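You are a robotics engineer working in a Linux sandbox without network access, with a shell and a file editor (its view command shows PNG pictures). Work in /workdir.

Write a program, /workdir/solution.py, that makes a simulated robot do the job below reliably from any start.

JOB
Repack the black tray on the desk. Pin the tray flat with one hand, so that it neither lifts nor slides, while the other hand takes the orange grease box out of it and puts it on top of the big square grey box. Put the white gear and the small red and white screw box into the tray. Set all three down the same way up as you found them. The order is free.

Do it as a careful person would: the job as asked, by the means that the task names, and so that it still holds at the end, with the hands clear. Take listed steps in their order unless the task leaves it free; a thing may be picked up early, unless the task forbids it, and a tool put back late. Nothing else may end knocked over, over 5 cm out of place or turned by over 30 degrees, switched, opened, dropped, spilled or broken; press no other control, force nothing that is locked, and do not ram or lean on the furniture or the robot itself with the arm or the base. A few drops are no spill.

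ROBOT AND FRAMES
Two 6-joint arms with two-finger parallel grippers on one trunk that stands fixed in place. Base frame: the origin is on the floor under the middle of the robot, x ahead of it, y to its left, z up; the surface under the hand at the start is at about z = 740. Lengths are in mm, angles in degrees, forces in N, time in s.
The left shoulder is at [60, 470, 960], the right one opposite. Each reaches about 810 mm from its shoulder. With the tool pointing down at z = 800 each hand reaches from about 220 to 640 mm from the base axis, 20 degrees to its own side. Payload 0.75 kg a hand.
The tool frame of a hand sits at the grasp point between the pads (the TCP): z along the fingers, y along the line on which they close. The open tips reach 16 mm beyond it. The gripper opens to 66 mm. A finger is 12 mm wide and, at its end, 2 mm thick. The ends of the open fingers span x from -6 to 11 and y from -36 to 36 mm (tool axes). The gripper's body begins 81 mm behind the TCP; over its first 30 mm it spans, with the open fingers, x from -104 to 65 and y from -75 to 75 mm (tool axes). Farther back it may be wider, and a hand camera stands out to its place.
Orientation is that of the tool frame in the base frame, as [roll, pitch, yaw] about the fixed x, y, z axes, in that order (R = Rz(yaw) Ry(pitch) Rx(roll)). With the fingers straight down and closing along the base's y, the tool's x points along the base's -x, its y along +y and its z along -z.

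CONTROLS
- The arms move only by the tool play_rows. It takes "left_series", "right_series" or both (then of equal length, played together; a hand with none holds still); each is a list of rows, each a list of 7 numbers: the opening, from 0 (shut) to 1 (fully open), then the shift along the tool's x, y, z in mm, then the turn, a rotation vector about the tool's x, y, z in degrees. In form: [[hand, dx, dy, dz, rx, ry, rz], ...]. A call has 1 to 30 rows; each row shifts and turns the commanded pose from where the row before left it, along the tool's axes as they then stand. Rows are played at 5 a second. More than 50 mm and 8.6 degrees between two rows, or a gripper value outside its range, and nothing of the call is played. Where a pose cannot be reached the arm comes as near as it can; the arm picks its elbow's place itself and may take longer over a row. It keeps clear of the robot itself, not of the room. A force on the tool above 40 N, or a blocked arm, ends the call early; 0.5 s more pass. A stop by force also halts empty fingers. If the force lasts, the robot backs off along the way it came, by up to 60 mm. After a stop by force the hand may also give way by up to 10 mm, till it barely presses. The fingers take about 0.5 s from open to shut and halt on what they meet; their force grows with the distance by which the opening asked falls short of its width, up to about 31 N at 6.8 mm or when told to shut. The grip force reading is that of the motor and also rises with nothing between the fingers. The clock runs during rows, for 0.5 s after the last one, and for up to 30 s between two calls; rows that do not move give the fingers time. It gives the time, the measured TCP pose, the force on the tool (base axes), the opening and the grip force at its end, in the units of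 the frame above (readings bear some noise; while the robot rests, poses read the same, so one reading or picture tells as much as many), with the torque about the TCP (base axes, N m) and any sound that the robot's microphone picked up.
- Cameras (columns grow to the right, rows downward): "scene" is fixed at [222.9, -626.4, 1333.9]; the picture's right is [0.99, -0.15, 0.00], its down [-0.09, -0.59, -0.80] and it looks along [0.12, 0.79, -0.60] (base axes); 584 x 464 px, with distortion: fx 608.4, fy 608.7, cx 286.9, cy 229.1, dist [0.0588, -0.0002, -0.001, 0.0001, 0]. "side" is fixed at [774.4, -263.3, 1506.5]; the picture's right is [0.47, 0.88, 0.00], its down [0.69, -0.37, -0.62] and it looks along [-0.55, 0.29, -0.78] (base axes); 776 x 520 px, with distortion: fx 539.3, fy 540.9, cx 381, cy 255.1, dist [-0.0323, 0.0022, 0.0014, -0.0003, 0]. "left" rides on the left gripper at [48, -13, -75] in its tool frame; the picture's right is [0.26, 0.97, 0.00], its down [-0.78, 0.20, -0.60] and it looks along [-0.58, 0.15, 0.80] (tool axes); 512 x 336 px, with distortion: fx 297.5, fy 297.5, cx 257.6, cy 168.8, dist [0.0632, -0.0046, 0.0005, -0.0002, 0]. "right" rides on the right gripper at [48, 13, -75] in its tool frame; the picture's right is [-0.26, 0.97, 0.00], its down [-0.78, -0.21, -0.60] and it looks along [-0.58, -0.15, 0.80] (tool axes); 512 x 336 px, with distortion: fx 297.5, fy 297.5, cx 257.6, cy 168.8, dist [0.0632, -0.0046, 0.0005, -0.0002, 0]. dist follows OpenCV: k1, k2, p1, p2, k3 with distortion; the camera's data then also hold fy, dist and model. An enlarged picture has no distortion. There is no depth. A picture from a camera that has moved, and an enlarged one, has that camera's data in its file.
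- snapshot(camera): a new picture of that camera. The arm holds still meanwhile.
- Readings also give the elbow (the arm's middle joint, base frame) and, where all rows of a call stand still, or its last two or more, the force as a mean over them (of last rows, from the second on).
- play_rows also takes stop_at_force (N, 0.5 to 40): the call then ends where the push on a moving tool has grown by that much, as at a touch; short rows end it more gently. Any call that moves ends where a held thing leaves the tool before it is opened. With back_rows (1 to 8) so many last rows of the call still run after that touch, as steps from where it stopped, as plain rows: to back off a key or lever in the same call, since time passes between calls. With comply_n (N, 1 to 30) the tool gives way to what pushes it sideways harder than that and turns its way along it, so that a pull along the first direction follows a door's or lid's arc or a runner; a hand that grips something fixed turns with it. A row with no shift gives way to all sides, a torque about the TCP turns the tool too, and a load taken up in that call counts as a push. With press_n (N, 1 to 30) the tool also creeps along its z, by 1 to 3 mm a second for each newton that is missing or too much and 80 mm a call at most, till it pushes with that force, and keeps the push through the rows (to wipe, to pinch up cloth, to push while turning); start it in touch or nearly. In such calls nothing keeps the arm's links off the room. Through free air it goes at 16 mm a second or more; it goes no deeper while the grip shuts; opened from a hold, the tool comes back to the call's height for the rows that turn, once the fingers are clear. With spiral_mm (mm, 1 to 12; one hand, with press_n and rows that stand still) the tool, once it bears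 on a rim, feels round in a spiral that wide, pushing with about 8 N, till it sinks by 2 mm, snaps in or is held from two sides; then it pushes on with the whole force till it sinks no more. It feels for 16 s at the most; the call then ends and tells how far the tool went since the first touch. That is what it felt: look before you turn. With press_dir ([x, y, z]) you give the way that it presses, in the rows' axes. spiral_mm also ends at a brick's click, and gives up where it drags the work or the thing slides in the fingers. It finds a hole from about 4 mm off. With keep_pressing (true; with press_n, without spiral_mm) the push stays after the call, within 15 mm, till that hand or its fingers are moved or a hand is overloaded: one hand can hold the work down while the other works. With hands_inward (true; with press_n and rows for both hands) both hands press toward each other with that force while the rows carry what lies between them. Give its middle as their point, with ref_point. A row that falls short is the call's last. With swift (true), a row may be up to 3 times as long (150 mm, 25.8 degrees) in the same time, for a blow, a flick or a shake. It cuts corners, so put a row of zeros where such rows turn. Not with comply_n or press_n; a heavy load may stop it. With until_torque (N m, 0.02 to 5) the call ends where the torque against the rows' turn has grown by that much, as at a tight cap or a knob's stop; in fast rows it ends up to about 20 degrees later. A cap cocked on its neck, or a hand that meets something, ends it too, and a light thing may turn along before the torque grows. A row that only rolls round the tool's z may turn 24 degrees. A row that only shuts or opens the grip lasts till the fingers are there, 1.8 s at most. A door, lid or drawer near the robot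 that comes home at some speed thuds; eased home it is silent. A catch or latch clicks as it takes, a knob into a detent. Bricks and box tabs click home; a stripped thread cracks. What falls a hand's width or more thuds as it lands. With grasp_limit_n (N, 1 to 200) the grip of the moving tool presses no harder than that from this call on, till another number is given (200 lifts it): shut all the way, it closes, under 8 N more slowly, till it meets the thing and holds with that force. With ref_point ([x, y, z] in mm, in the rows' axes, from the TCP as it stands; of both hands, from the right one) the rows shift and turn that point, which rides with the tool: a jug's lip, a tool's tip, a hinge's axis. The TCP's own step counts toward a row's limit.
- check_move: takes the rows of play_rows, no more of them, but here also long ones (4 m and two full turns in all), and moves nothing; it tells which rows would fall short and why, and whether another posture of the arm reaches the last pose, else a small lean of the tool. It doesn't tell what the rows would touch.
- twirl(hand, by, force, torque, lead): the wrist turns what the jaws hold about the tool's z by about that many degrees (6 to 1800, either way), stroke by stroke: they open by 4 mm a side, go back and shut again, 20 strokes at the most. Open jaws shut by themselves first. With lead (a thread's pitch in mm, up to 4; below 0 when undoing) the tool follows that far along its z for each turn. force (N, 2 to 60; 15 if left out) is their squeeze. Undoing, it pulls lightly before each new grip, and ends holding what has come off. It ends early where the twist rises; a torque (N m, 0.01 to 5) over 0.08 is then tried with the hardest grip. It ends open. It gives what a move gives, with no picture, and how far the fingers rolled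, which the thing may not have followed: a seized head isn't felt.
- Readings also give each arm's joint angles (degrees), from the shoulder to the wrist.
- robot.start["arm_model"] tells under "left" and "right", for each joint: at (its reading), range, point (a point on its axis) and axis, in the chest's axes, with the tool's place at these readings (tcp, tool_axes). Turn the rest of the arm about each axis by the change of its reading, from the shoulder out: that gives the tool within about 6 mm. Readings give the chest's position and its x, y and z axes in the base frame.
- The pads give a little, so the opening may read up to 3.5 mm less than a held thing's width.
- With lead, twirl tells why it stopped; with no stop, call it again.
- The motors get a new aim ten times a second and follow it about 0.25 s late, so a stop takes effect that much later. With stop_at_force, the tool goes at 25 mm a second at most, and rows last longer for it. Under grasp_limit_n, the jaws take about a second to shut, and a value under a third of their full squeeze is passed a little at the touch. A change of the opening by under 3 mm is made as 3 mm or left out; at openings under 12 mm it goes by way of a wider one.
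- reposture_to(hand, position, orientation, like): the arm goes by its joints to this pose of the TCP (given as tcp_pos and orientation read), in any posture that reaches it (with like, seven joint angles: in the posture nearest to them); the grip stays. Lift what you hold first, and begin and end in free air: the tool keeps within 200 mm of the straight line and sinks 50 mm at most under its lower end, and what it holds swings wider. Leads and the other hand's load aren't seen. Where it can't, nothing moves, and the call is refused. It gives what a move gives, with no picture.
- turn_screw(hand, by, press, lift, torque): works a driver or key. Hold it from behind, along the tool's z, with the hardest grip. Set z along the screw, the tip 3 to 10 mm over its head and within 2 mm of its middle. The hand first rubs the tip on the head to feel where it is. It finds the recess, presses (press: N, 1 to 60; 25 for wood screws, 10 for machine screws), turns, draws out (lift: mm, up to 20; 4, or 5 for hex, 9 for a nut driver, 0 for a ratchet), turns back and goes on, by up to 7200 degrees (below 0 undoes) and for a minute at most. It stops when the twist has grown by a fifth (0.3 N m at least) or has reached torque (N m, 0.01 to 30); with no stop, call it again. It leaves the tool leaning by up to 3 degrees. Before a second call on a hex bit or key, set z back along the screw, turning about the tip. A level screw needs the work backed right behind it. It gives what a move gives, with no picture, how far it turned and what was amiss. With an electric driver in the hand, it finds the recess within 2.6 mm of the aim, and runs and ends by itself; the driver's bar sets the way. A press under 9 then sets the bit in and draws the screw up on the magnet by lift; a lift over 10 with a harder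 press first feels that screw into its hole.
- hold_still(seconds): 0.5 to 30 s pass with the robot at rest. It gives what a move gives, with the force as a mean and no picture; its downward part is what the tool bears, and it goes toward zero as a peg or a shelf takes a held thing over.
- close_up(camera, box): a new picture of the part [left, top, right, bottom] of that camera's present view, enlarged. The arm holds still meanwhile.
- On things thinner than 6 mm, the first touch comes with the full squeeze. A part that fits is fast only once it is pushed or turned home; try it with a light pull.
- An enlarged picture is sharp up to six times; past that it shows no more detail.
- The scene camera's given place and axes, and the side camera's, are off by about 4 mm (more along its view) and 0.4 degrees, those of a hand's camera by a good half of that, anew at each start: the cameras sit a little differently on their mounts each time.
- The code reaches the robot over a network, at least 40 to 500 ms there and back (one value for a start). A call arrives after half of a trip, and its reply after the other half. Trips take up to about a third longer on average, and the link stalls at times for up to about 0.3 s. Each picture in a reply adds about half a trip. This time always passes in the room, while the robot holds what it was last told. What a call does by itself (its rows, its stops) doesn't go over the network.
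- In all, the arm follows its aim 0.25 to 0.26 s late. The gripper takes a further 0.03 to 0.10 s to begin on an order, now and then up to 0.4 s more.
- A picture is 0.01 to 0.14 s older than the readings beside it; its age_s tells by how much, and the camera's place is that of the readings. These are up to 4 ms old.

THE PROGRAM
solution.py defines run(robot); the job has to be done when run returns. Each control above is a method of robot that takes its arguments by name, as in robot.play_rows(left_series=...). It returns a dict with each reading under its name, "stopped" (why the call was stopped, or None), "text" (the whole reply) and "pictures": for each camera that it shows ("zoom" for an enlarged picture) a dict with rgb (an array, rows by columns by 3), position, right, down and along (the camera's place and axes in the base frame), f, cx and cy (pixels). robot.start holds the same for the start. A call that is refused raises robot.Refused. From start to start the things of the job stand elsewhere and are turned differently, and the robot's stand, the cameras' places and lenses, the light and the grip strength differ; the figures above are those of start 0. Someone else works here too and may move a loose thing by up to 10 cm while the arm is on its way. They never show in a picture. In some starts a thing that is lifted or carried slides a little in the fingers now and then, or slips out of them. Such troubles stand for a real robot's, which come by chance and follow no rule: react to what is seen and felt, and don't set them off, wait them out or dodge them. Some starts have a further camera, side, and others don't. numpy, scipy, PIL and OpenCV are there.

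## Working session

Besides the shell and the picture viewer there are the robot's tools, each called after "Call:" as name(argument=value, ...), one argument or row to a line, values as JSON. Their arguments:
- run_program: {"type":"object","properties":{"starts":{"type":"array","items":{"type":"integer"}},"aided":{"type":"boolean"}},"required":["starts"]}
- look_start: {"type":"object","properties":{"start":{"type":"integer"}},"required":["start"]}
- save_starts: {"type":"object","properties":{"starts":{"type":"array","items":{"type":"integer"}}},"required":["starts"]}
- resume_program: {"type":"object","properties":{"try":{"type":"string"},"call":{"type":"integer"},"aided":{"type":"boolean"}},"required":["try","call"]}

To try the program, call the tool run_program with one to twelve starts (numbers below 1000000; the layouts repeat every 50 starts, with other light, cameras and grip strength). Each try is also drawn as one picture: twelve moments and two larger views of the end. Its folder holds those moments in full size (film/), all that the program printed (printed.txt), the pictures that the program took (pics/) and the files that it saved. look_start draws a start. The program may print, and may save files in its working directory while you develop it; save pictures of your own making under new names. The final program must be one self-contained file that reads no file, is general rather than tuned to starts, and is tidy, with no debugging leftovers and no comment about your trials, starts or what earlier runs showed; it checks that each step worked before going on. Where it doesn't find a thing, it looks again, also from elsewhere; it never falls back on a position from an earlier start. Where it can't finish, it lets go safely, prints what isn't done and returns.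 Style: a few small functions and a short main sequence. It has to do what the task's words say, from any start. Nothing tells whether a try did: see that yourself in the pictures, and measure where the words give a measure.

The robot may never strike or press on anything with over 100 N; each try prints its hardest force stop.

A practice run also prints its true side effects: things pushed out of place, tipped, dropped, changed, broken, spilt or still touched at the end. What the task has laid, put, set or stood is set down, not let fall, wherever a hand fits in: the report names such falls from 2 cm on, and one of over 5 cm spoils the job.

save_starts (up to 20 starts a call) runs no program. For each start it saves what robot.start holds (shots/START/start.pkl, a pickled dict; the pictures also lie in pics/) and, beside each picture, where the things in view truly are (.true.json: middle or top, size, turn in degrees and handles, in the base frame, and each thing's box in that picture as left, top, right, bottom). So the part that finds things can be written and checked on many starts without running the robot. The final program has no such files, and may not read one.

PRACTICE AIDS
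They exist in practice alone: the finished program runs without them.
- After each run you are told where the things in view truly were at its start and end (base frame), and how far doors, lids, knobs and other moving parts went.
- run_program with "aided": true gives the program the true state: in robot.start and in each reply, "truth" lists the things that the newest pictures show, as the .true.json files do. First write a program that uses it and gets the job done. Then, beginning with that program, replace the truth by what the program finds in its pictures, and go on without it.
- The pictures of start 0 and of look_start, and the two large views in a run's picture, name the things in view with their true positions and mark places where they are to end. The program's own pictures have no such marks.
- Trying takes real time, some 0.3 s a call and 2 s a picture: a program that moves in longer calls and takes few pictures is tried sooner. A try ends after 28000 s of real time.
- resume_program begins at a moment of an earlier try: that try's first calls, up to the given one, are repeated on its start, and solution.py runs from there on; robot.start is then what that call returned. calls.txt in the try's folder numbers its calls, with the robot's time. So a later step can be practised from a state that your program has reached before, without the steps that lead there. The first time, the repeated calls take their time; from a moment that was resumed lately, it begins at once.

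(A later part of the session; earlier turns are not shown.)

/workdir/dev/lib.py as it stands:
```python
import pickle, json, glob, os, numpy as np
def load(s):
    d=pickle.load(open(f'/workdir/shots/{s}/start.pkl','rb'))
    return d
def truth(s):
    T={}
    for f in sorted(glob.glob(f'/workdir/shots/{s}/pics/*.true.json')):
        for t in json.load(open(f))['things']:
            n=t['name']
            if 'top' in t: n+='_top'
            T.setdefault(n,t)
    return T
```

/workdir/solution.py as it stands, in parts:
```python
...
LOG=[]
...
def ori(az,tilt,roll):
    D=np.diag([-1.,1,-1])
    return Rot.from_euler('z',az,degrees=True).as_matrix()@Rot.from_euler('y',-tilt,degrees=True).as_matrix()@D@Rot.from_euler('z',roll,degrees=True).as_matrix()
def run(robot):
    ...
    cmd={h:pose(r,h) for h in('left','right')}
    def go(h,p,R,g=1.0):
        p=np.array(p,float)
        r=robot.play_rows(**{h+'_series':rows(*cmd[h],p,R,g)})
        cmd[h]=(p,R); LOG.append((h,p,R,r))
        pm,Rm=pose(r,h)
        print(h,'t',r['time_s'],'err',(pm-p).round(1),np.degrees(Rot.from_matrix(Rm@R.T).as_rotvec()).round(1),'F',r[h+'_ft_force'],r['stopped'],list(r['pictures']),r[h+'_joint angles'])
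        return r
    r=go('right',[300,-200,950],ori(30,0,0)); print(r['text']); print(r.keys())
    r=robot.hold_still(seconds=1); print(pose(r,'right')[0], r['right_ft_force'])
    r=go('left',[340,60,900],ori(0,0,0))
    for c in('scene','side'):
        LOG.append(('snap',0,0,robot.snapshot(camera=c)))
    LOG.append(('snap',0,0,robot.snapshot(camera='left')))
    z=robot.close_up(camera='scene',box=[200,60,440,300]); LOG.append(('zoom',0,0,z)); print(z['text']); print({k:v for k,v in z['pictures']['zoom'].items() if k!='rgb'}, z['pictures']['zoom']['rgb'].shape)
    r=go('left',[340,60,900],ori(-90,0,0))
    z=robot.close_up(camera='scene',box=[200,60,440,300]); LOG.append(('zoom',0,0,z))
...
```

Call:
run_program(
  starts=[0],
  aided=true,
)

```text
start 0: the program ran to its end; ended at 33 s after 29 calls; force stops 0; side effects: none; picture: runs/004_start0/film.png
truly, at the start (base frame, mm): tool tray middle [540.0, 67.0, 756.0], turned -90.0 degrees; grease box middle [530.0, 5.0, 761.0], turned -90.0 degrees; hotend box middle [317.0, 184.0, 760.0], turned 16.0 degrees; printed gear middle [346.0, -185.0, 753.0], turned -116.0 degrees; tool tray top [540.0, 67.0, 744.0], turned -90.0 degrees; screw box middle [318.0, -84.0, 755.0], turned 142.0 degrees; printer door middle [475.0, 360.0, 1046.0], turned to 0.0 degrees (shut 0.0, open 115.0); bodkin middle [500.0, -64.0, 747.0], turned 5.0 degrees; printer start button middle [474.0, 395.0, 821.0], slid to -0.0 (shut 0.0, open 3.0); ruler middle [580.0, -105.0, 745.0], turned -86.0 degrees; build plate middle [644.0, 375.0, 916.0], turned -90.0 degrees; decanter middle [735.0, 26.0, 999.0], turned -75.0 degrees; printer heated bed middle [677.0, 375.0, 908.0], slid to -0.0 (shut 0.0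, open 252.0); decanter stopper middle [735.0, 28.0, 1104.0], turned -75.0 degrees
truly, at the end (base frame, mm): tool tray middle [540.0, 67.0, 756.0], turned -90.0 degrees; grease box middle [530.0, 5.0, 761.0], turned -90.0 degrees; hotend box middle [317.0, 184.0, 760.0], turned 16.0 degrees; printed gear middle [346.0, -185.0, 753.0], turned -116.0 degrees; tool tray top [540.0, 67.0, 744.0], turned -90.0 degrees; screw box middle [318.0, -84.0, 755.0], turned 142.0 degrees; bodkin middle [500.0, -64.0, 747.0], turned 5.0 degrees; ruler middle [580.0, -105.0, 745.0], turned -86.0 degrees; whisky glass middle [699.0, -4.0, 799.0], turned -90.0 degrees; whisky stand middle [735.0, 26.0, 822.0], turned -90.0 degrees; decanter middle [735.0, 26.0, 999.0], turned -75.0 degrees; whisky glass middle [763.0, 56.0, 798.0], turned -90.0 degrees; salt lamp button middle [772.0, -175.0, 749.0], slid to -0.0 (shut 0.0, open 3.0); decanter stopper middle [735.0, 28.0, 1104.0], turned -75.0 degrees; salt lamp middle [815.0, -176.0, 834.0], turned -90.0 degrees; plush cat middle [437.0, -611.0, 853.0], turned -90.0 degrees
truly, parts that move: printer door turns from 0 (shut) to 115 (open) degrees: 0 at the start, 0 to 0 on the way, 0 at the end; printer start button slides from 0 (shut) to 3 (open) mm: -0 at the start, -0 to -0 on the way, -0 at the end; printer heated bed slides from 0 (shut) to 252 (open) mm: -0 at the start, -0 to -0 on the way, -0 at the end; salt lamp button slides from 0 (shut) to 3 (open) mm: -0 at the start, -0 to -0 on the way, -0 at the end
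-0.6]
left t 5.5 err [-0.1  3.2  3.5] [ 0.3  0.4 -0. ] F [-11.3, 17.0, -1.7] None [] [55.4, 31.3, 0.0, 74.6, 0.2, 74.6, 55.4]
1.93 times; it has an f, cx and cy of its own
{'position': array([ 222.9, -626.4, 1333.9]), 'right': array([ 0.9888, -0.1492,  0.    ]), 'down': array([-0.089 , -0.5897, -0.8027]), 'along': array([ 0.1198,  0.7937, -0.5964]), 'f': 1176.4, 'cx': 228.4, 'cy': 325.0, 'age_s': 0.055} (462, 584, 3)
left t 10.8 err [1.4 0.1 2.8] [-0.1 -0.3  0.7] F [-2.8, 5.9, 0.2] None [] [55.6, 31.5, 0.0, 74.4, -0.2, 73.8, -33.7]
left t 12.7 err [0.2 0.4 2.8] [-0.1 -0.   0.1] F [-1.8, 3.4, 2.6] None [] [55.6, 31.6, 0.0, 74.3, 0.1, 74.1, -34.3]
left t 17.2 err [-0.5  1.6  1.9] [ 0.1  0.1 -0.2] F [-12.8, 21.4, -2.6] None [] [58.8, 38.2, 0.0, 65.1, -18.4, 67.2, 64.4]
left t 19.4 err [-3.   0.5  2.5] [ 0.5  0.3 -0.2] F [-14.9, 20.8, 2.8] None [] [56.9, 51.6, 0.0, 57.5, -35.2, 56.1, 72.8]
left t 20.8 err [-0.4 -2.1  2.6] [ 0.   0.1 -0.2] F [5.9, -10.5, 3.1] None [] [56.7, 51.7, 0.0, 57.3, -35.2, 55.6, 72.8]
left t 21.8 err [-1.  -2.2 -1. ] [ 0.2  0.3 -0.2] F [6.4, -12.4, 1.9] None [] [56.6, 51.7, 0.0, 58.0, -35.4, 55.2, 73.1]
left t 22.8 err [-2.4 -0.7 -7. ] [ 0.7  0.6 -0.2] F [10.1, -17.1, -0.3] None [] [56.5, 51.7, 0.0, 59.1, -35.6, 54.7, 73.4]
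left t 23.8 err [-2.4  1.8 -7.5] [ 0.7  0.6 -0.2] F [-7.8, 11.1, -1.7] None [] [56.5, 51.7, 0.0, 59.2, -35.6, 54.7, 73.4]
left t 24.9 err [-0.8  2.  -2.6] [ 0.4  0.4 -0. ] F [-13.2, 19.2, 0.4] None [] [56.5, 51.7, 0.0, 58.3, -35.5, 55.2, 73.3]
left t 25.9 err [0.  2.7 0.5] [0.2 0.2 0.1] F [-14.5, 22.3, 1.0] None [] [56.5, 51.7, 0.0, 57.6, -35.4, 55.5, 73.2]
left t 26.9 err [ 0.3  2.3 -0.3] [0.2 0.2 0.1] F [-10.9, 18.0, 1.4] None [] [56.5, 51.7, 0.0, 57.4, -35.3, 55.7, 73.0]
left t 27.9 err [ 0.2  2.1 -2.3] [0.2 0.2 0.1] F [-4.0, 6.4, 0.7] None [] [56.6, 51.7, 0.0, 57.4, -35.3, 55.8, 73.0]
left t 29.1 err [-0.3  2.7 -4.8] [0.5 0.4 0.1] F [-8.7, 14.9, -1.4] None [] [56.6, 51.7, 0.0, 57.4, -35.2, 56.0, 72.8]
left t 30.0 err [-0.4  2.7 -2.5] [0.5 0.4 0.1] F [-4.7, 7.9, 0.2] None [] [56.6, 51.7, 0.0, 57.3, -35.1, 56.1, 72.7]
left t 31.1 err [-0.4  2.3 -0.4] [0.4 0.4 0.1] F [-4.7, 9.1, 2.2] None [] [56.6, 51.8, 0.0, 57.3, -35.1, 56.1, 72.7]
left t 32.1 err [-0.4  1.8  1.7] [0.2 0.3 0.2] F [-5.9, 10.9, 3.3] None [] [56.6, 51.8, 0.0, 57.2, -35.2, 56.0, 72.8]
left hand would fall short: row 1 (row 1: joint 2 at its end (1 is at the shoulder); short by 99.0 mm and 0.0 degrees; no clear posture reaches the last pose from here)
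```

```bash
cd /workdir/runs/004_start0; ls . pics film; head -40 printed.txt | cut -c1-400; cat calls.txt | cut -c1-200 | head; cd pics; python3 -c "
import cv2,glob,numpy as np
f=sorted(glob.glob('*zoom*.png')); print(f)
cv2.imwrite('/workdir/dev/v.png',np.hstack([cv2.imread(x) for x in f]))
f=sorted(glob.glob('*left*.png')); print(f)
cv2.imwrite('/workdir/dev/v2.png',np.vstack([np.hstack([cv2.imread(x) for x in f[-4:-2]]),np.hstack([cv2.imread(x) for x in f[-2:]])]))
"
```

```text
.:
calls.txt
film
film.png
log.pkl
pics
printed.txt
solution.py

film:
00_0s.png
01_6s.png
02_6s.png
03_6s.png
04_11s.png
05_11s.png
06_17s.png
07_17s.png
08_23s.png
09_28s.png
10_28s.png
11_33s.png

pics:
000_left.json
000_left.png
000_right.json
000_right.png
000_scene.json
000_scene.png
000_side.json
000_side.png
005_scene.json
005_scene.png
006_side.json
006_side.png
007_left.json
007_left.png
008_zoom.json
008_zoom.png
010_zoom.json
010_zoom.png
013_zoom.json
013_zoom.png
014_left.json
014_left.png
017_left.json
017_left.png
019_left.json
019_left.png
right t 1.7 err [ 1.3  1.  -4.7] [-0.5  0.4 -0.3] F [9.0, 11.9, 0.0] None [] [48.3, 5.0, 0.0, 106.2, 0.0, 69.5, 18.6]
time_s: 1.7
left_tcp_pos: [321.5, 148.7, 1023.8]
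left_orientation: [179.6, -0.5, 180.0]
left_ft_force: [3.4, -4.7, 2.8]
left_torque: [0.28, 0.14, -0.03]
left_gripper_width: 65.9
left_grip_force: 0.1
left_joint angles: [50.8, 11.3, 0.0, 82.3, 0.1, 87.0, 50.7]
left_elbow: [134.1, 379.0, 1243.0]
right_tcp_pos: [301.3, -199.0, 945.3]
right_orientation: [-179.8, -0.6, -150.3]
right_ft_force: [9.0, 11.9, 0.0]
right_torque: [-0.23, 0.11, 0.0]
right_gripper_width: 65.9
right_grip_force: 0.2
right_joint angles: [48.3, 5.0, 0.0, 106.2, 0.0, 69.5, 18.6]
right_elbow: [117.0, -406.1, 1254.1]
right joints allow a turn about the tool's z of: [150.0, -190.0]
chest position: [-0.2, 0.1, 960.2]
chest axes: [[1.0, 0.0, 0.0], [0.0, 1.0, 0.0], [0.0, 0.0, 1.0]]
dict_keys(['stopped', 'text', 'time_s', 'left_tcp_pos', 'left_orientation', 'left_ft_force', 'left_torque', 'left_gripper_width', 'left_grip_force', 'left_joint angles', 'left_elbow', 'right_tcp_pos', 'right_orientation', 'right_ft_force', 'right_torque', 'right_gripper_width', 'right_grip_force', 'right_joint angles', 'right_elbow', "right joints allow a turn about the tool's z of", 'chest positi
[ 300.9 -199.6  944.5] [9.2, 11.0, -0.6]
left t 5.5 err [-0.1  3.2  3.5] [ 0.3  0.4 -0. ] F [-11.3, 17.0, -1.7] None [] [55.4, 31.3, 0.0, 74.6, 0.2, 74.6, 55.4]
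1.93 times; it has an f, cx and cy of its own
{'position': array([ 222.9, -626.4, 1333.9]), 'right': array([ 0.9888, -0.1492,  0.    ]), 'down': array([-0.089 , -0.5897, -0.8027]), 'along': array([ 0.1198,  0.7937, -0.5964]), 'f': 1176.4, 'cx': 228.4, 'cy': 325.0, 'age_s': 0.055} (462, 584, 3)
left t 10.8 err [1.4 0.1 2.8] [-0.1 -0.3  0.7] F [-2.8, 5.9, 0.2] None [] [55.6, 31.5, 0.0, 74.4, -0.2, 73.8, -33.7]
left t 12.7 err [0.2 0.4 2.8] [-0.1 -0.   0.1] F [-1.8, 3.4, 2.6] None [] [55.6, 31.6, 0.0, 74.3, 0.1, 74.1, -34.3]
left t 17.2 err [-0.5  1.6  1.9] [ 0.1  0.1 -0.2] F [-12.8, 21.4, -2.6] None [] [58.8, 38.2, 0.0, 65.1, -18.4, 67.2, 64.4]
left t 19.4 err [-3.   0.5  2.5] [ 0.5  0.3 -0.2] F [-14.9, 20.8, 2.8] None [] [56.9, 51.6, 0.0, 57.5, -35.2, 56.1, 72.8]
left t 20.8 err [-0.4 -2.1  2.6] [ 0.   0.1 -0.2] F [5.9, -10.5, 3.1] None [] [56.7, 51.7, 0.0, 57.3, -35.2, 55.6, 72.8]
left t 21.8 err [-1.  -2.2 -1. ] [ 0.2  0.3 -0.2] F [6.4, -12.4, 1.9] None [] [56.6, 51.7, 0.0, 58.0, -35.4, 55.2, 73.1]
left t 22.8 err [-2.4 -0.7 -7. ] [ 0.7  0.6 -0.2] F [10.1, -17.1, -0.3] None [] [56.5, 51.7, 0.0, 59.1, -35.6, 54.7, 73.4]
left t 23.8 err [-2.4  1.8 -7.5] [ 0.7  0.6 -0.2] F [-7.8, 11.1, -1.7] None [] [56.5, 51.7, 0.0, 59.2, -35.6, 54.7, 73.4]
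left t 24.9 err [-0.8  2.  -2.6] [ 0.4  0.4 -0. ] F [-13.2, 19.2, 0.4] None [] [56.5, 51.7, 0.0, 58.3, -35.5, 55.2, 73.3]
left t 25.9 err [0.  2.7 0.5] [0.2 0.2 0.1] F [-14.5, 22.3, 1.0] None [] [56.5, 51.7, 0.0, 57.6, -35.4, 55.5, 73.2]
left t 26.9 err [ 0.3  2.3 -0.3] [0.2 0.2 0.1] F [-10.9, 18.0, 1.4] None [] [56.5, 51.7, 0.0, 57.4, -35.3, 55.7, 73.0]
left t 27.9 err [ 0.2  2.1 -2.3] [0.2 0.2 0.1] F [-4.0, 6.4, 0.7] None [] [56.6, 51.7, 0.0, 57.4, -35.3, 55.8, 73.0]
left t 29.1 err [-0.3  2.7 -4.8] [0.5 0.4 0.1] F [-8.7, 14.9, -1.4] None [] [56.6, 51.7, 0.0, 57.4, -35.2, 56.0, 72.8]
left t 30.0 err [-0.4  2.7 -2.5] [0.5 0.4 0.1] F [-4.7, 7.9, 0.2] None [] [56.6, 51.7, 0.0, 57.3, -35.1, 56.1, 72.7]
1 1.7 s play_rows
2 3.5 s hold_still
3 5.5 s play_rows
4 5.8 s snapshot
5 6.3 s snapshot
6 6.7 s snapshot
7 7.2 s close_up
8 10.8 s play_rows
9 11.1 s close_up
10 12.7 s play_rows
['008_zoom.png', '010_zoom.png', '013_zoom.png']
['000_left.png', '007_left.png', '014_left.png', '017_left.png', '019_left.png']
```

View /workdir/dev/v.png

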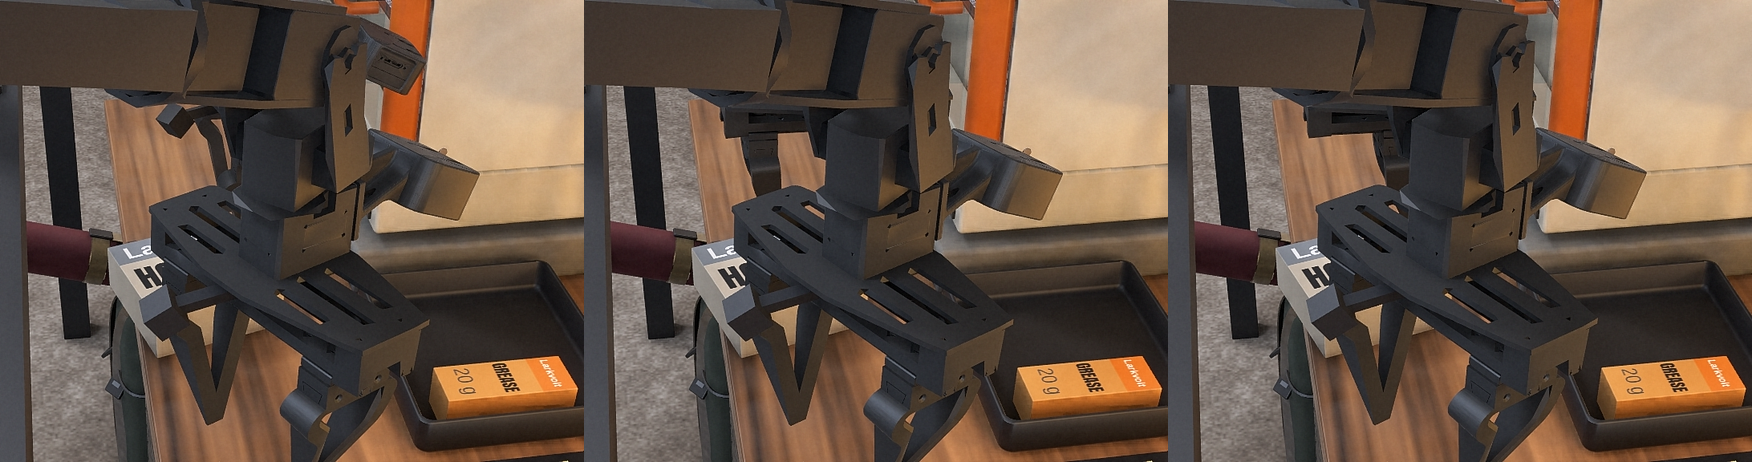

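View /workdir/dev/v2.png

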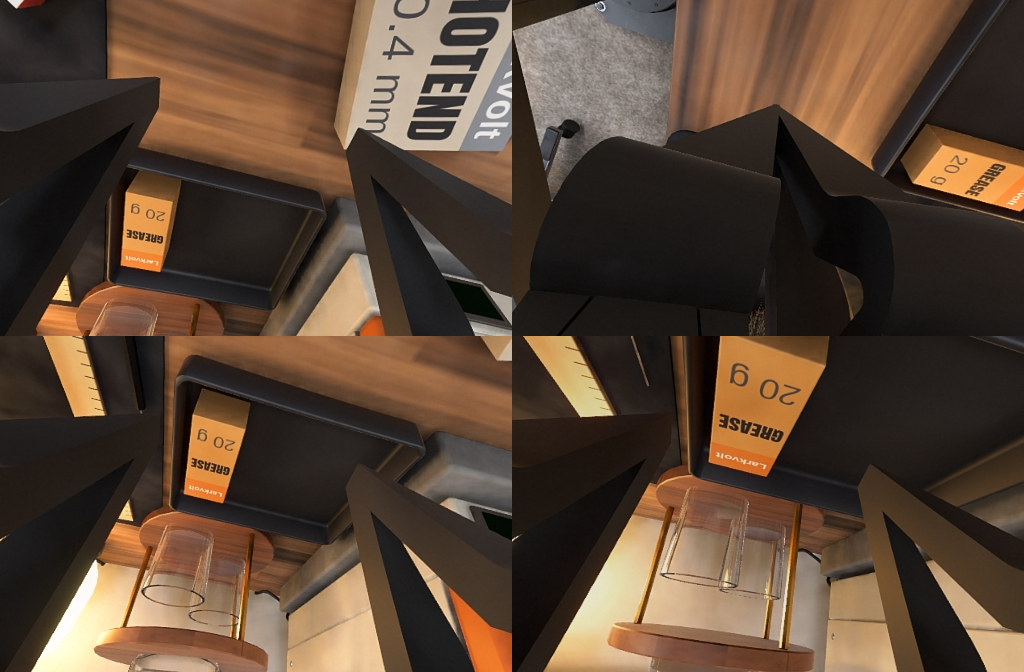

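```bash
cd /workdir/dev; cat >> lib.py <<'E'
import cv2
def proj(c,P):
    P=np.asarray(P,float)-c['position']
    z=P@c['along']; x=P@c['right']/z; y=P@c['down']/z
    d=c.get('dist')
    if d is not None:
        r=x*x+y*y; k=1+d[0]*r+d[1]*r*r
        x,y=x*k+2*d[2]*x*y+d[3]*(r+2*x*x), y*k+d[2]*(r+2*y*y)+2*d[3]*x*y
    return np.stack([c['cx']+c['f']*x,c['cy']+c.get('fy',c['f'])*y],-1)
def off(s):
    return np.array(truth(s)['printer door']['centre'])-[475,410,1046]
def line(im,c,a,b,col,k=1):
    P=np.linspace(a,b,12)
    if ((P-c['position'])@c['along']).min()<20: return
    u=(proj(c,P)+0.5)*k-0.5
    if np.abs(u).max()>5000: return
    cv2.polylines(im,[(u*16).astype(np.int32)],False,col,1,cv2.LINE_AA,4)
def box(im,c,lo,hi,col,k=1,R=np.eye(3),t=0):
    import itertools
    V=[np.array(v) for v in itertools.product(*zip(lo,hi))]
    for i in range(8):
        for j in range(i):
            if bin(i^j).count('1')==1: line(im,c,R@V[i]+t,R@V[j]+t,col,k)
E
cat > room.py <<'E'
from lib import *
ims=[]
for s,cn in[(34,'scene'),(7,'scene'),(13,'side'),(47,'side'),(38,'side'),(33,'side')]:
    c=load(s)['pictures'][cn]; k=1.25 if cn=='scene' else 580/520
    im=cv2.resize(c['rgb'][:,:,::-1],None,fx=k,fy=k)
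    o=off(s)
    box(im,c,np.array([470,245,740])+o,np.array([850,575,1300])+o,(0,255,0),k)
    box(im,c,np.array([450,225,740])+o,np.array([870,595,780])+o,(0,255,255),k)
    box(im,c,np.array([637,-20,740])+o,np.array([833,172,903])+o,(255,255,0),k)
    im=cv2.copyMakeBorder(im,0,0,0,max(0,730-im.shape[1]),0)[:580,:730]
    ims.append(im)
cv2.imwrite('v.png',np.vstack([np.hstack(ims[:3]),np.hstack(ims[3:])]))
E
python3 room.py
```

```text
(no output)
```

View /workdir/dev/v.png

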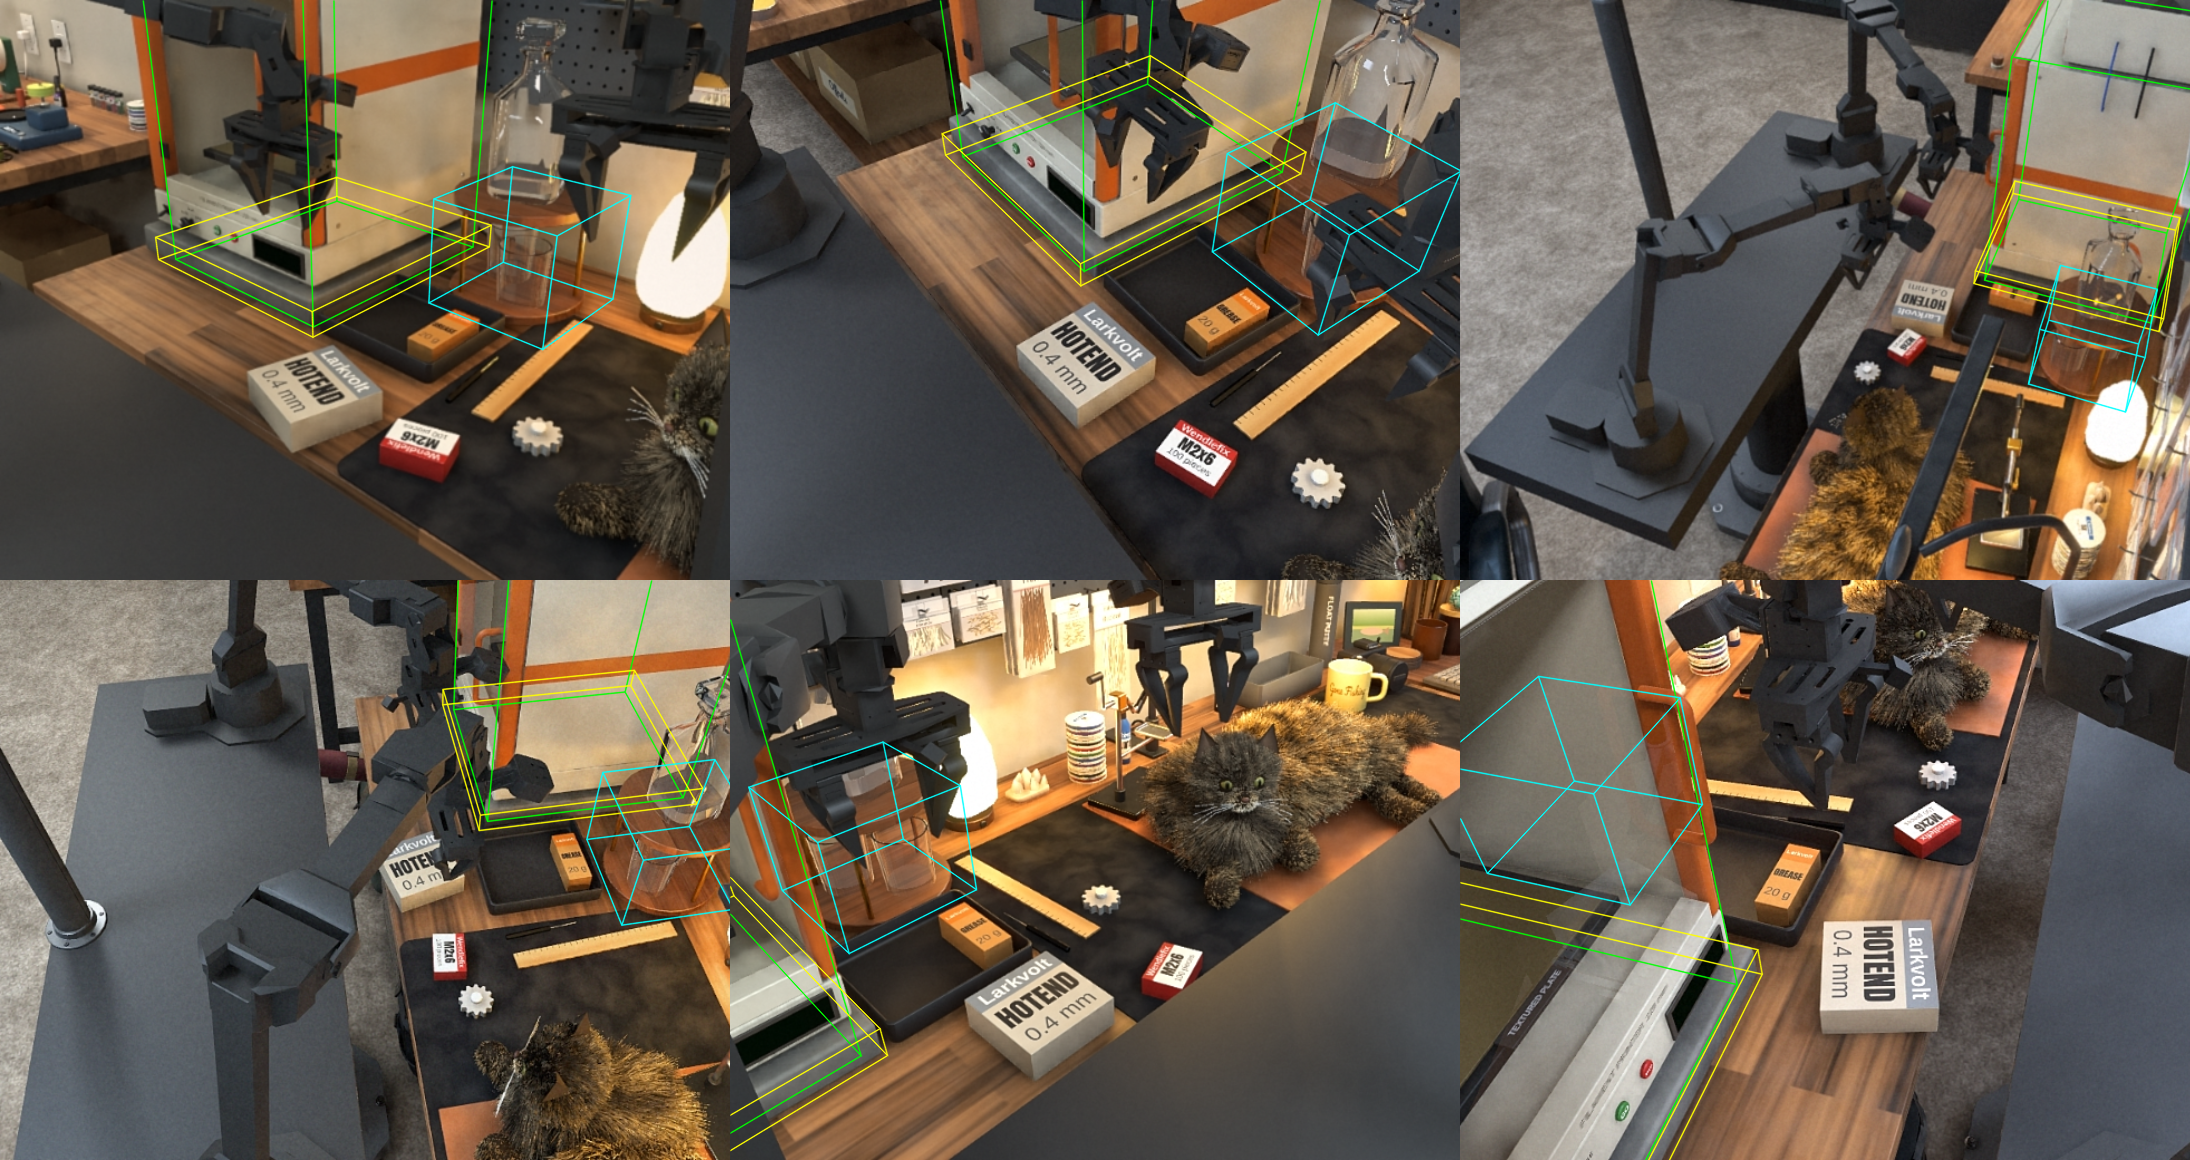

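```bash
cd /workdir/dev; cat >> lib.py <<'E'
def ray(c,u):
    K=np.array([[c['f'],0,c['cx']],[0,c.get('fy',c['f']),c['cy']],[0,0,1]])
    x,y=cv2.undistortPoints(np.array([[u]],float),K,np.array(c.get('dist',np.zeros(5)),float))[0,0]
    d=c['along']+x*c['right']+y*c['down']; return d/np.linalg.norm(d)
def tri(obs,room=True):
    A=np.zeros((3,3));b=np.zeros(3);L=[]
    for s,cn,u in obs:
        c=load(s)['pictures'][cn]; d=ray(c,u); p=c['position']-(off(s) if room else 0)
        M=np.eye(3)-np.outer(d,d); A+=M;b+=M@p;L.append((M,p))
    X=np.linalg.solve(A,b); return X.round(),[round(float(np.linalg.norm(M@(X-p)))) for M,p in L]
E
python3 -c "
from lib import *
k=1.168
print('lamp end',tri([(3,'scene',(215*k,293*k)),(25,'scene',(128*k,268*k)),(0,'side',(200,415)),(13,'scene',(435*k,280*k)),(13,'side',(361*1.311,218*1.311)),(47,'side',(503*1.311,(606-397)*1.311))]))
j=520/580
print('platform front-left corner',tri([(13,'side',((1917-1460)*j,140*j)),(47,'side',(306*j,(665-580)*j)),(0,'side',(618,105))],False))
print('cat head top',tri([(38,'side',((1237-730)*j,(748-580)*j)),(1,'scene',(316*k,95*k)),(47,'side',(560*j,(1055-580)*j)),(13,'side',((1890-1460)*j,412*j))]))
print('cat chin',tri([(38,'side',((1243-730)*j,(815-580)*j)),(47,'side',(497*j,(1048-580)*j)),(1,'scene',(314*k,135*k))]))
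ims=[]
for s,cn in[(13,'side'),(47,'side'),(38,'side'),(0,'scene'),(4,'scene'),(34,'scene')]:
    c=load(s)['pictures'][cn]; k=1.25 if cn=='scene' else 580/520
    im=cv2.resize(c['rgb'][:,:,::-1],None,fx=k,fy=k)
    o=off(s)
    box(im,c,np.array([-170,-600,790]),np.array([180,600,833]),(0,255,0),k)
    box(im,c,np.array([300,-400,740])+o,np.array([480,-215,960])+o,(0,255,255),k)
    im=cv2.copyMakeBorder(im,0,0,0,max(0,730-im.shape[1]),0)[:580,:730]
    ims.append(im)
cv2.imwrite('v.png',np.vstack([np.hstack(ims[:3]),np.hstack(ims[3:])]))
"
```

```text
lamp end (array([ 588., -257., 1143.]), [5, 4, 1, 3, 9, 7])
platform front-left corner (array([174., 615., 825.]), [3, 1, 1])
cat head top (array([ 426., -322.,  930.]), [7, 23, 9, 23])
cat chin (array([ 362., -265.,  879.]), [11, 3, 12])
```

View /workdir/dev/v.png

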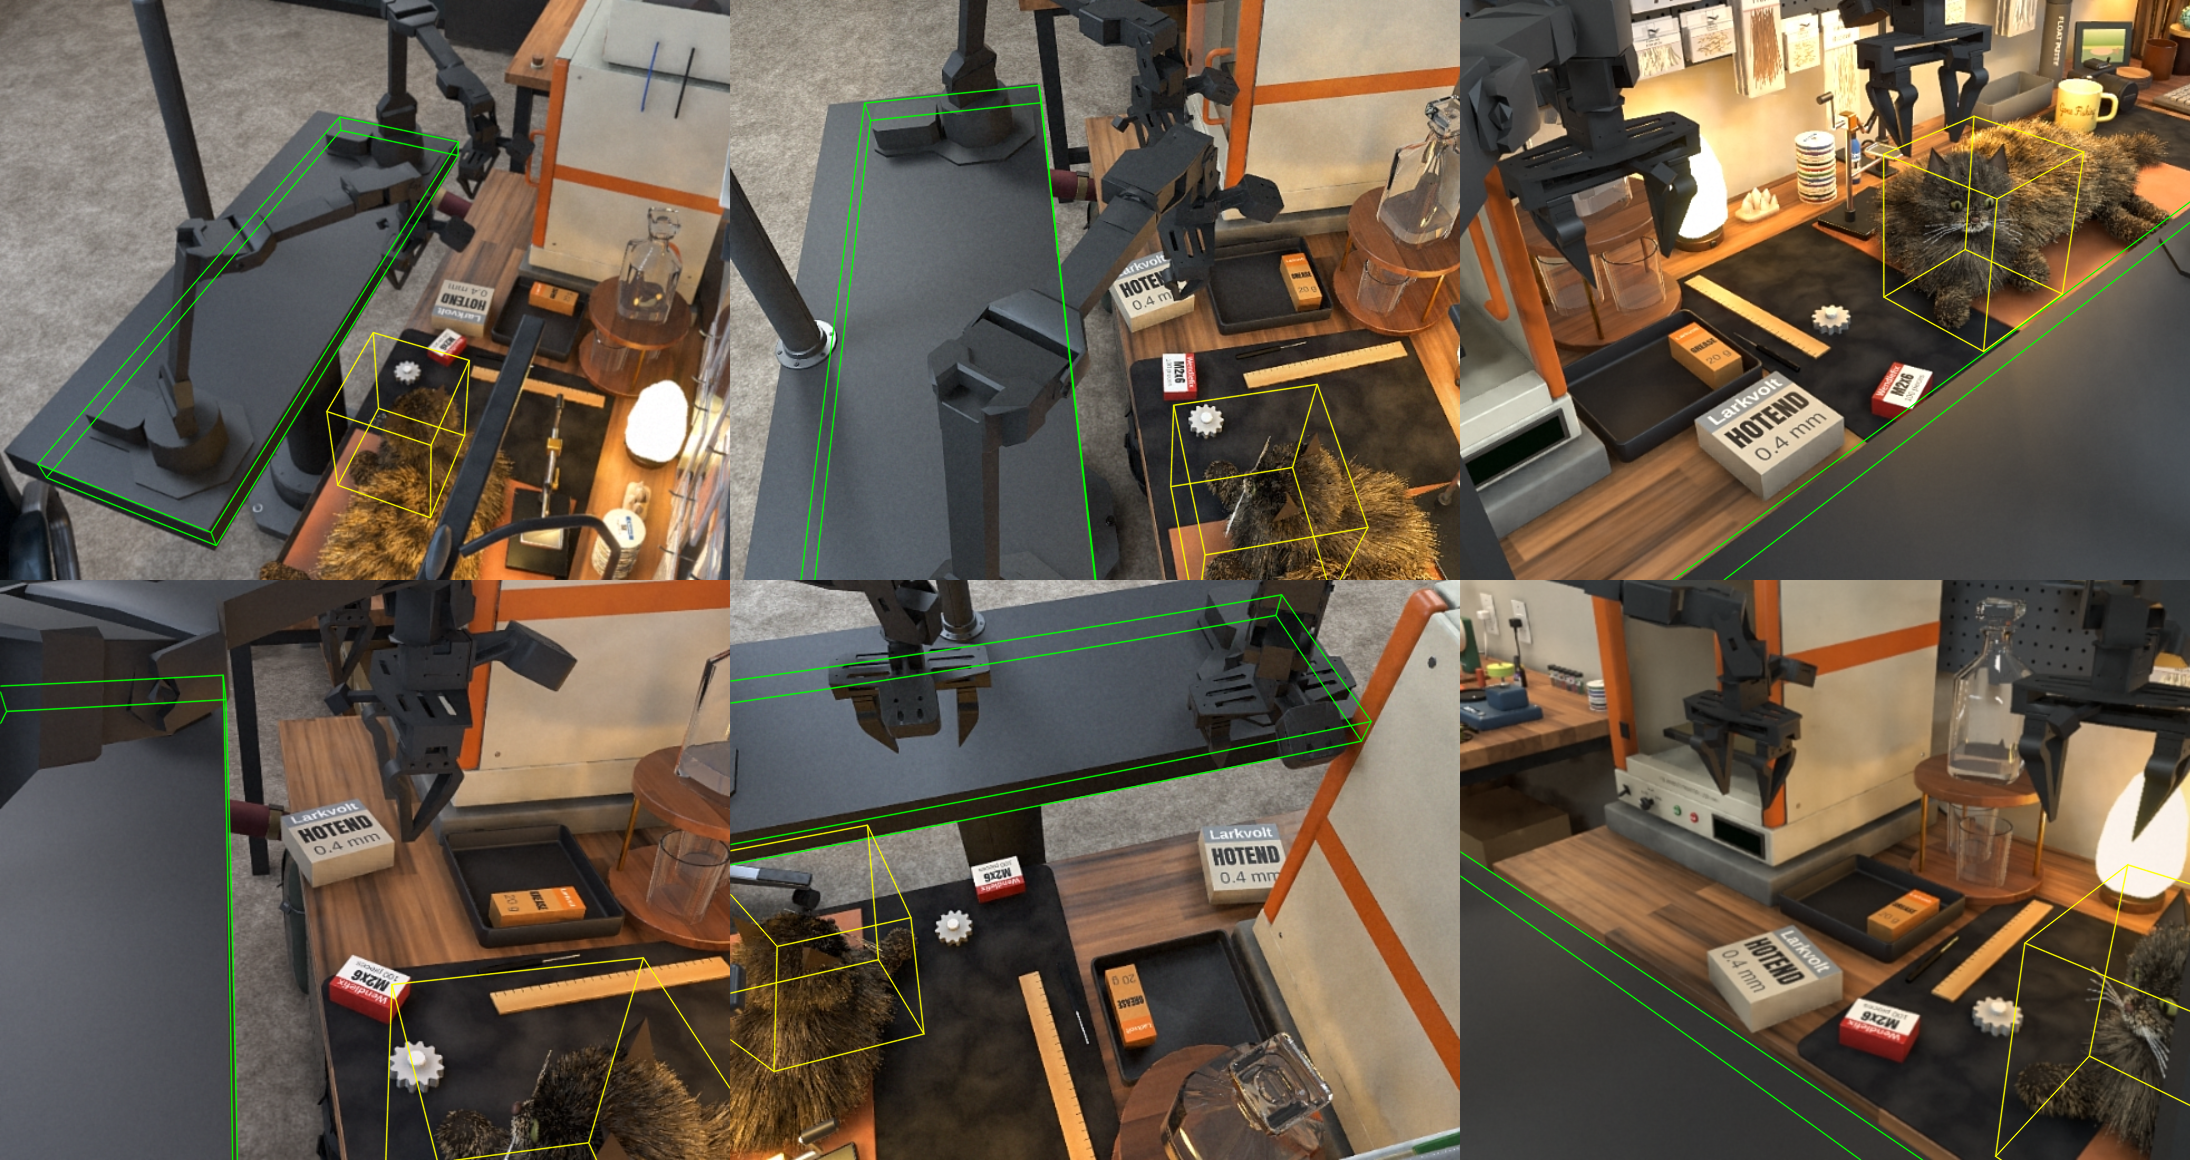

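```bash
cd /workdir; cp solution.py dev/exp1.py; python3 - <<'E'
s=open('solution.py').read()
i=s.index("    r=go('right',[300,-200,950]")
s=s[:i]+'''    c=r['pictures']['scene']
    go('left',[250,300,1050],ori(-30,0,0))
    P=np.array([430,-60,980.])
    v=P-[70,0,0]-c['position']; v/=np.linalg.norm(v)
    z=np.array([1.,0,0]); z-=v*(v@z); z/=np.linalg.norm(z)
    def shot():
        q=P-80*z-c['position']; u=c['cx']+c['f']*(q@c['right'])/(q@c['along']); w=c['cy']+c['f']*(q@c['down'])/(q@c['along'])
        LOG.append(('zoom',0,0,robot.close_up(camera='scene',box=[int(u-150),max(0,int(w-120)),int(u+150),max(0,int(w-120))+240])))
    go('right',P,ori(0,60,0))
    R=np.stack([np.cross(v,z),v,z],1); print(R)
    go('right',P,R); shot()
    R=np.stack([v,np.cross(z,v),z],1); print(R)
    go('right',P,R); shot()
    go('right',P,R,0.0); robot.hold_still(seconds=1); shot()
    pickle.dump(LOG,open('log.pkl','wb'))
'''
open('solution.py','w').write(s)
E
```

```text
(no output)
```

Call:
run_program(
  starts=[0],
)

```text
start 0: the program ran to its end; ended at 15 s after 9 calls; force stops 0; side effects: none; picture: runs/005_start0/film.png
truly, at the start (base frame, mm): tool tray middle [540.0, 67.0, 756.0], turned -90.0 degrees; grease box middle [530.0, 5.0, 761.0], turned -90.0 degrees; hotend box middle [317.0, 184.0, 760.0], turned 16.0 degrees; printed gear middle [346.0, -185.0, 753.0], turned -116.0 degrees; tool tray top [540.0, 67.0, 744.0], turned -90.0 degrees; screw box middle [318.0, -84.0, 755.0], turned 142.0 degrees; printer door middle [475.0, 360.0, 1046.0], turned to 0.0 degrees (shut 0.0, open 115.0); bodkin middle [500.0, -64.0, 747.0], turned 5.0 degrees; printer start button middle [474.0, 395.0, 821.0], slid to -0.0 (shut 0.0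, open 3.0); ruler middle [580.0, -105.0, 745.0], turned -86.0 degrees; build plate middle [644.0, 375.0, 916.0], turned -90.0 degrees; decanter middle [735.0, 26.0, 999.0], turned -75.0 degrees; printer heated bed middle [677.0, 375.0, 908.0], slid to -0.0 (shut 0.0, open 252.0); decanter stopper middle [735.0, 28.0, 1104.0], turned -75.0 degrees
truly, at the end (base frame, mm): tool tray middle [540.0, 67.0, 756.0], turned -90.0 degrees; grease box middle [530.0, 5.0, 761.0], turned -90.0 degrees; hotend box middle [317.0, 184.0, 760.0], turned 16.0 degrees; printed gear middle [346.0, -185.0, 753.0], turned -116.0 degrees; tool tray top [540.0, 67.0, 744.0], turned -90.0 degrees; screw box middle [318.0, -84.0, 755.0], turned 142.0 degrees; printer door middle [475.0, 360.0, 1046.0], turned to 0.0 degrees (shut 0.0, open 115.0); bodkin middle [500.0, -64.0, 747.0], turned 5.0 degrees; ruler middle [580.0, -105.0, 745.0], turned -86.0 degrees; decanter middle [735.0, 26.0, 999.0], turned -75.0 degrees; printer stop button middle [474.0, 355.0, 821.0], slid to -0.0 (shut 0.0, open 3.0); printer start button middle [474.0, 395.0, 821.0], slid to -0.0 (shut 0.0, open 3.0); decanter stopper middle [735.0, 28.0, 1104.0], turned -75.0 degrees; whisky glass middle [699.0, -4.0, 799.0], turned -90.0 degrees; whisky stand middle [735.0, 26.0, 822.0], turned -90.0 degrees; desk vise crank middle [660.0, -374.0, 933.0], turned to 0.0 degrees (shut 0.0, open 360.0)
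truly, parts that move: printer door turns from 0 (shut) to 115 (open) degrees: 0 at the start, 0 to 0 on the way, 0 at the end; printer start button slides from 0 (shut) to 3 (open) mm: -0 at the start, -0 to -0 on the way, -0 at the end; printer heated bed slides from 0 (shut) to 252 (open) mm: -0 at the start, -0 to -0 on the way, -0 at the end; printer stop button slides from 0 (shut) to 3 (open) mm: -0 at the start, -0 to -0 on the way, -0 at the end; printer model dial turns from -60 (shut) to 60 (open) degrees: -60 at the start, -60 to -60 on the way, -60 at the end; printer power switch turns from -18 (shut) to 18 (open) degrees: -18 at the start, -18 to -18 on the way, -18 at the end; desk vise crank turns from 0 (shut) to 360 (open) degrees: 0 at the start, 0 to 0 on the way, 0 at the end
left t 1.9 err [ 2.7 -4.  -1. ] [-0.1  0.2  0.3] F [8.3, -9.8, 4.8] None [] [41.9, -18.7, 0.0, 111.5, 0.2, 87.3, 12.1]
right t 4.6 err [ 0.  -1.8  7.7] [ 0.9 -0.1 -0.3] F [1.1, 2.0, 5.4] None [] [64.2, 24.5, 0.0, 89.4, -68.8, 56.8, 101.4]
[[ 0.          0.20108551  0.97957369]
 [-0.52989127  0.83074274 -0.1705337 ]
 [-0.84806559 -0.51906754  0.10655345]]
right t 6.9 err [ 1.  -1.2  3.3] [ 0.8  0.3 -0.3] F [-5.6, -14.3, 4.1] None [] [68.4, 40.8, 0.0, 87.1, -101.4, 84.7, 98.2]
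[[ 0.20108551  0.          0.97957369]
 [ 0.83074274  0.52989127 -0.1705337 ]
 [-0.51906754  0.84806559  0.10655345]]
right t 10.6 err [ 1.1 -0.2  4.2] [-12.2   2.   -1.5] F [-2.0, -5.8, 2.1] None [] [68.4, 41.0, 0.0, 87.1, -102.0, 84.9, 175.2]
right t 12.4 err [ 1.2 -0.1  4.1] [-12.2   2.   -1.5] F [-2.3, -7.3, 3.5] None [] [68.4, 41.0, 0.0, 87.0, -102.0, 84.8, 175.2]
```

```bash
cd /workdir/dev; cat > grip.py <<'E'
from lib import *
from scipy.spatial.transform import Rotation as Rot
L=pickle.load(open('../runs/005_start0/log.pkl','rb'))
ims=[];last=None
for h,p,R,r in L:
    if h=='right': last=r
    if h=='zoom':
        c=r['pictures']['zoom']
        p=np.array(last['right_tcp_pos']);R=Rot.from_euler('xyz',last['right_orientation'],degrees=True).as_matrix()
        ax=0 if not ims else 1
        k=2.6
        zs=np.arange(-240,40,1/k); xs=np.arange(-120,120,1/k)
        Z,X=np.meshgrid(zs,xs)
        u=proj(c,p+Z[...,None]*R[:,2]+X[...,None]*R[:,ax]).astype(np.float32)
        im=cv2.remap(c['rgb'][:,:,::-1],u[...,0],u[...,1],cv2.INTER_CUBIC)
        im=(255*(im/255.)**0.6).astype(np.uint8)
        for z in range(-240,40,20):
            cv2.line(im,(int((z+240)*k),0),(int((z+240)*k),2000),(0,160,0),1); cv2.putText(im,str(z),(int((z+240)*k),12),0,0.4,(0,255,255))
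        for x in range(-120,120,20):
            cv2.line(im,(0,int((x+120)*k)),(2000,int((x+120)*k)),(0,160,0),1); cv2.putText(im,str(x),(0,int((x+120)*k)),0,0.4,(0,255,255))
        ims.append(im)
cv2.imwrite('v.png',np.hstack(ims))
E
python3 grip.py
```

```text
(no output)
```

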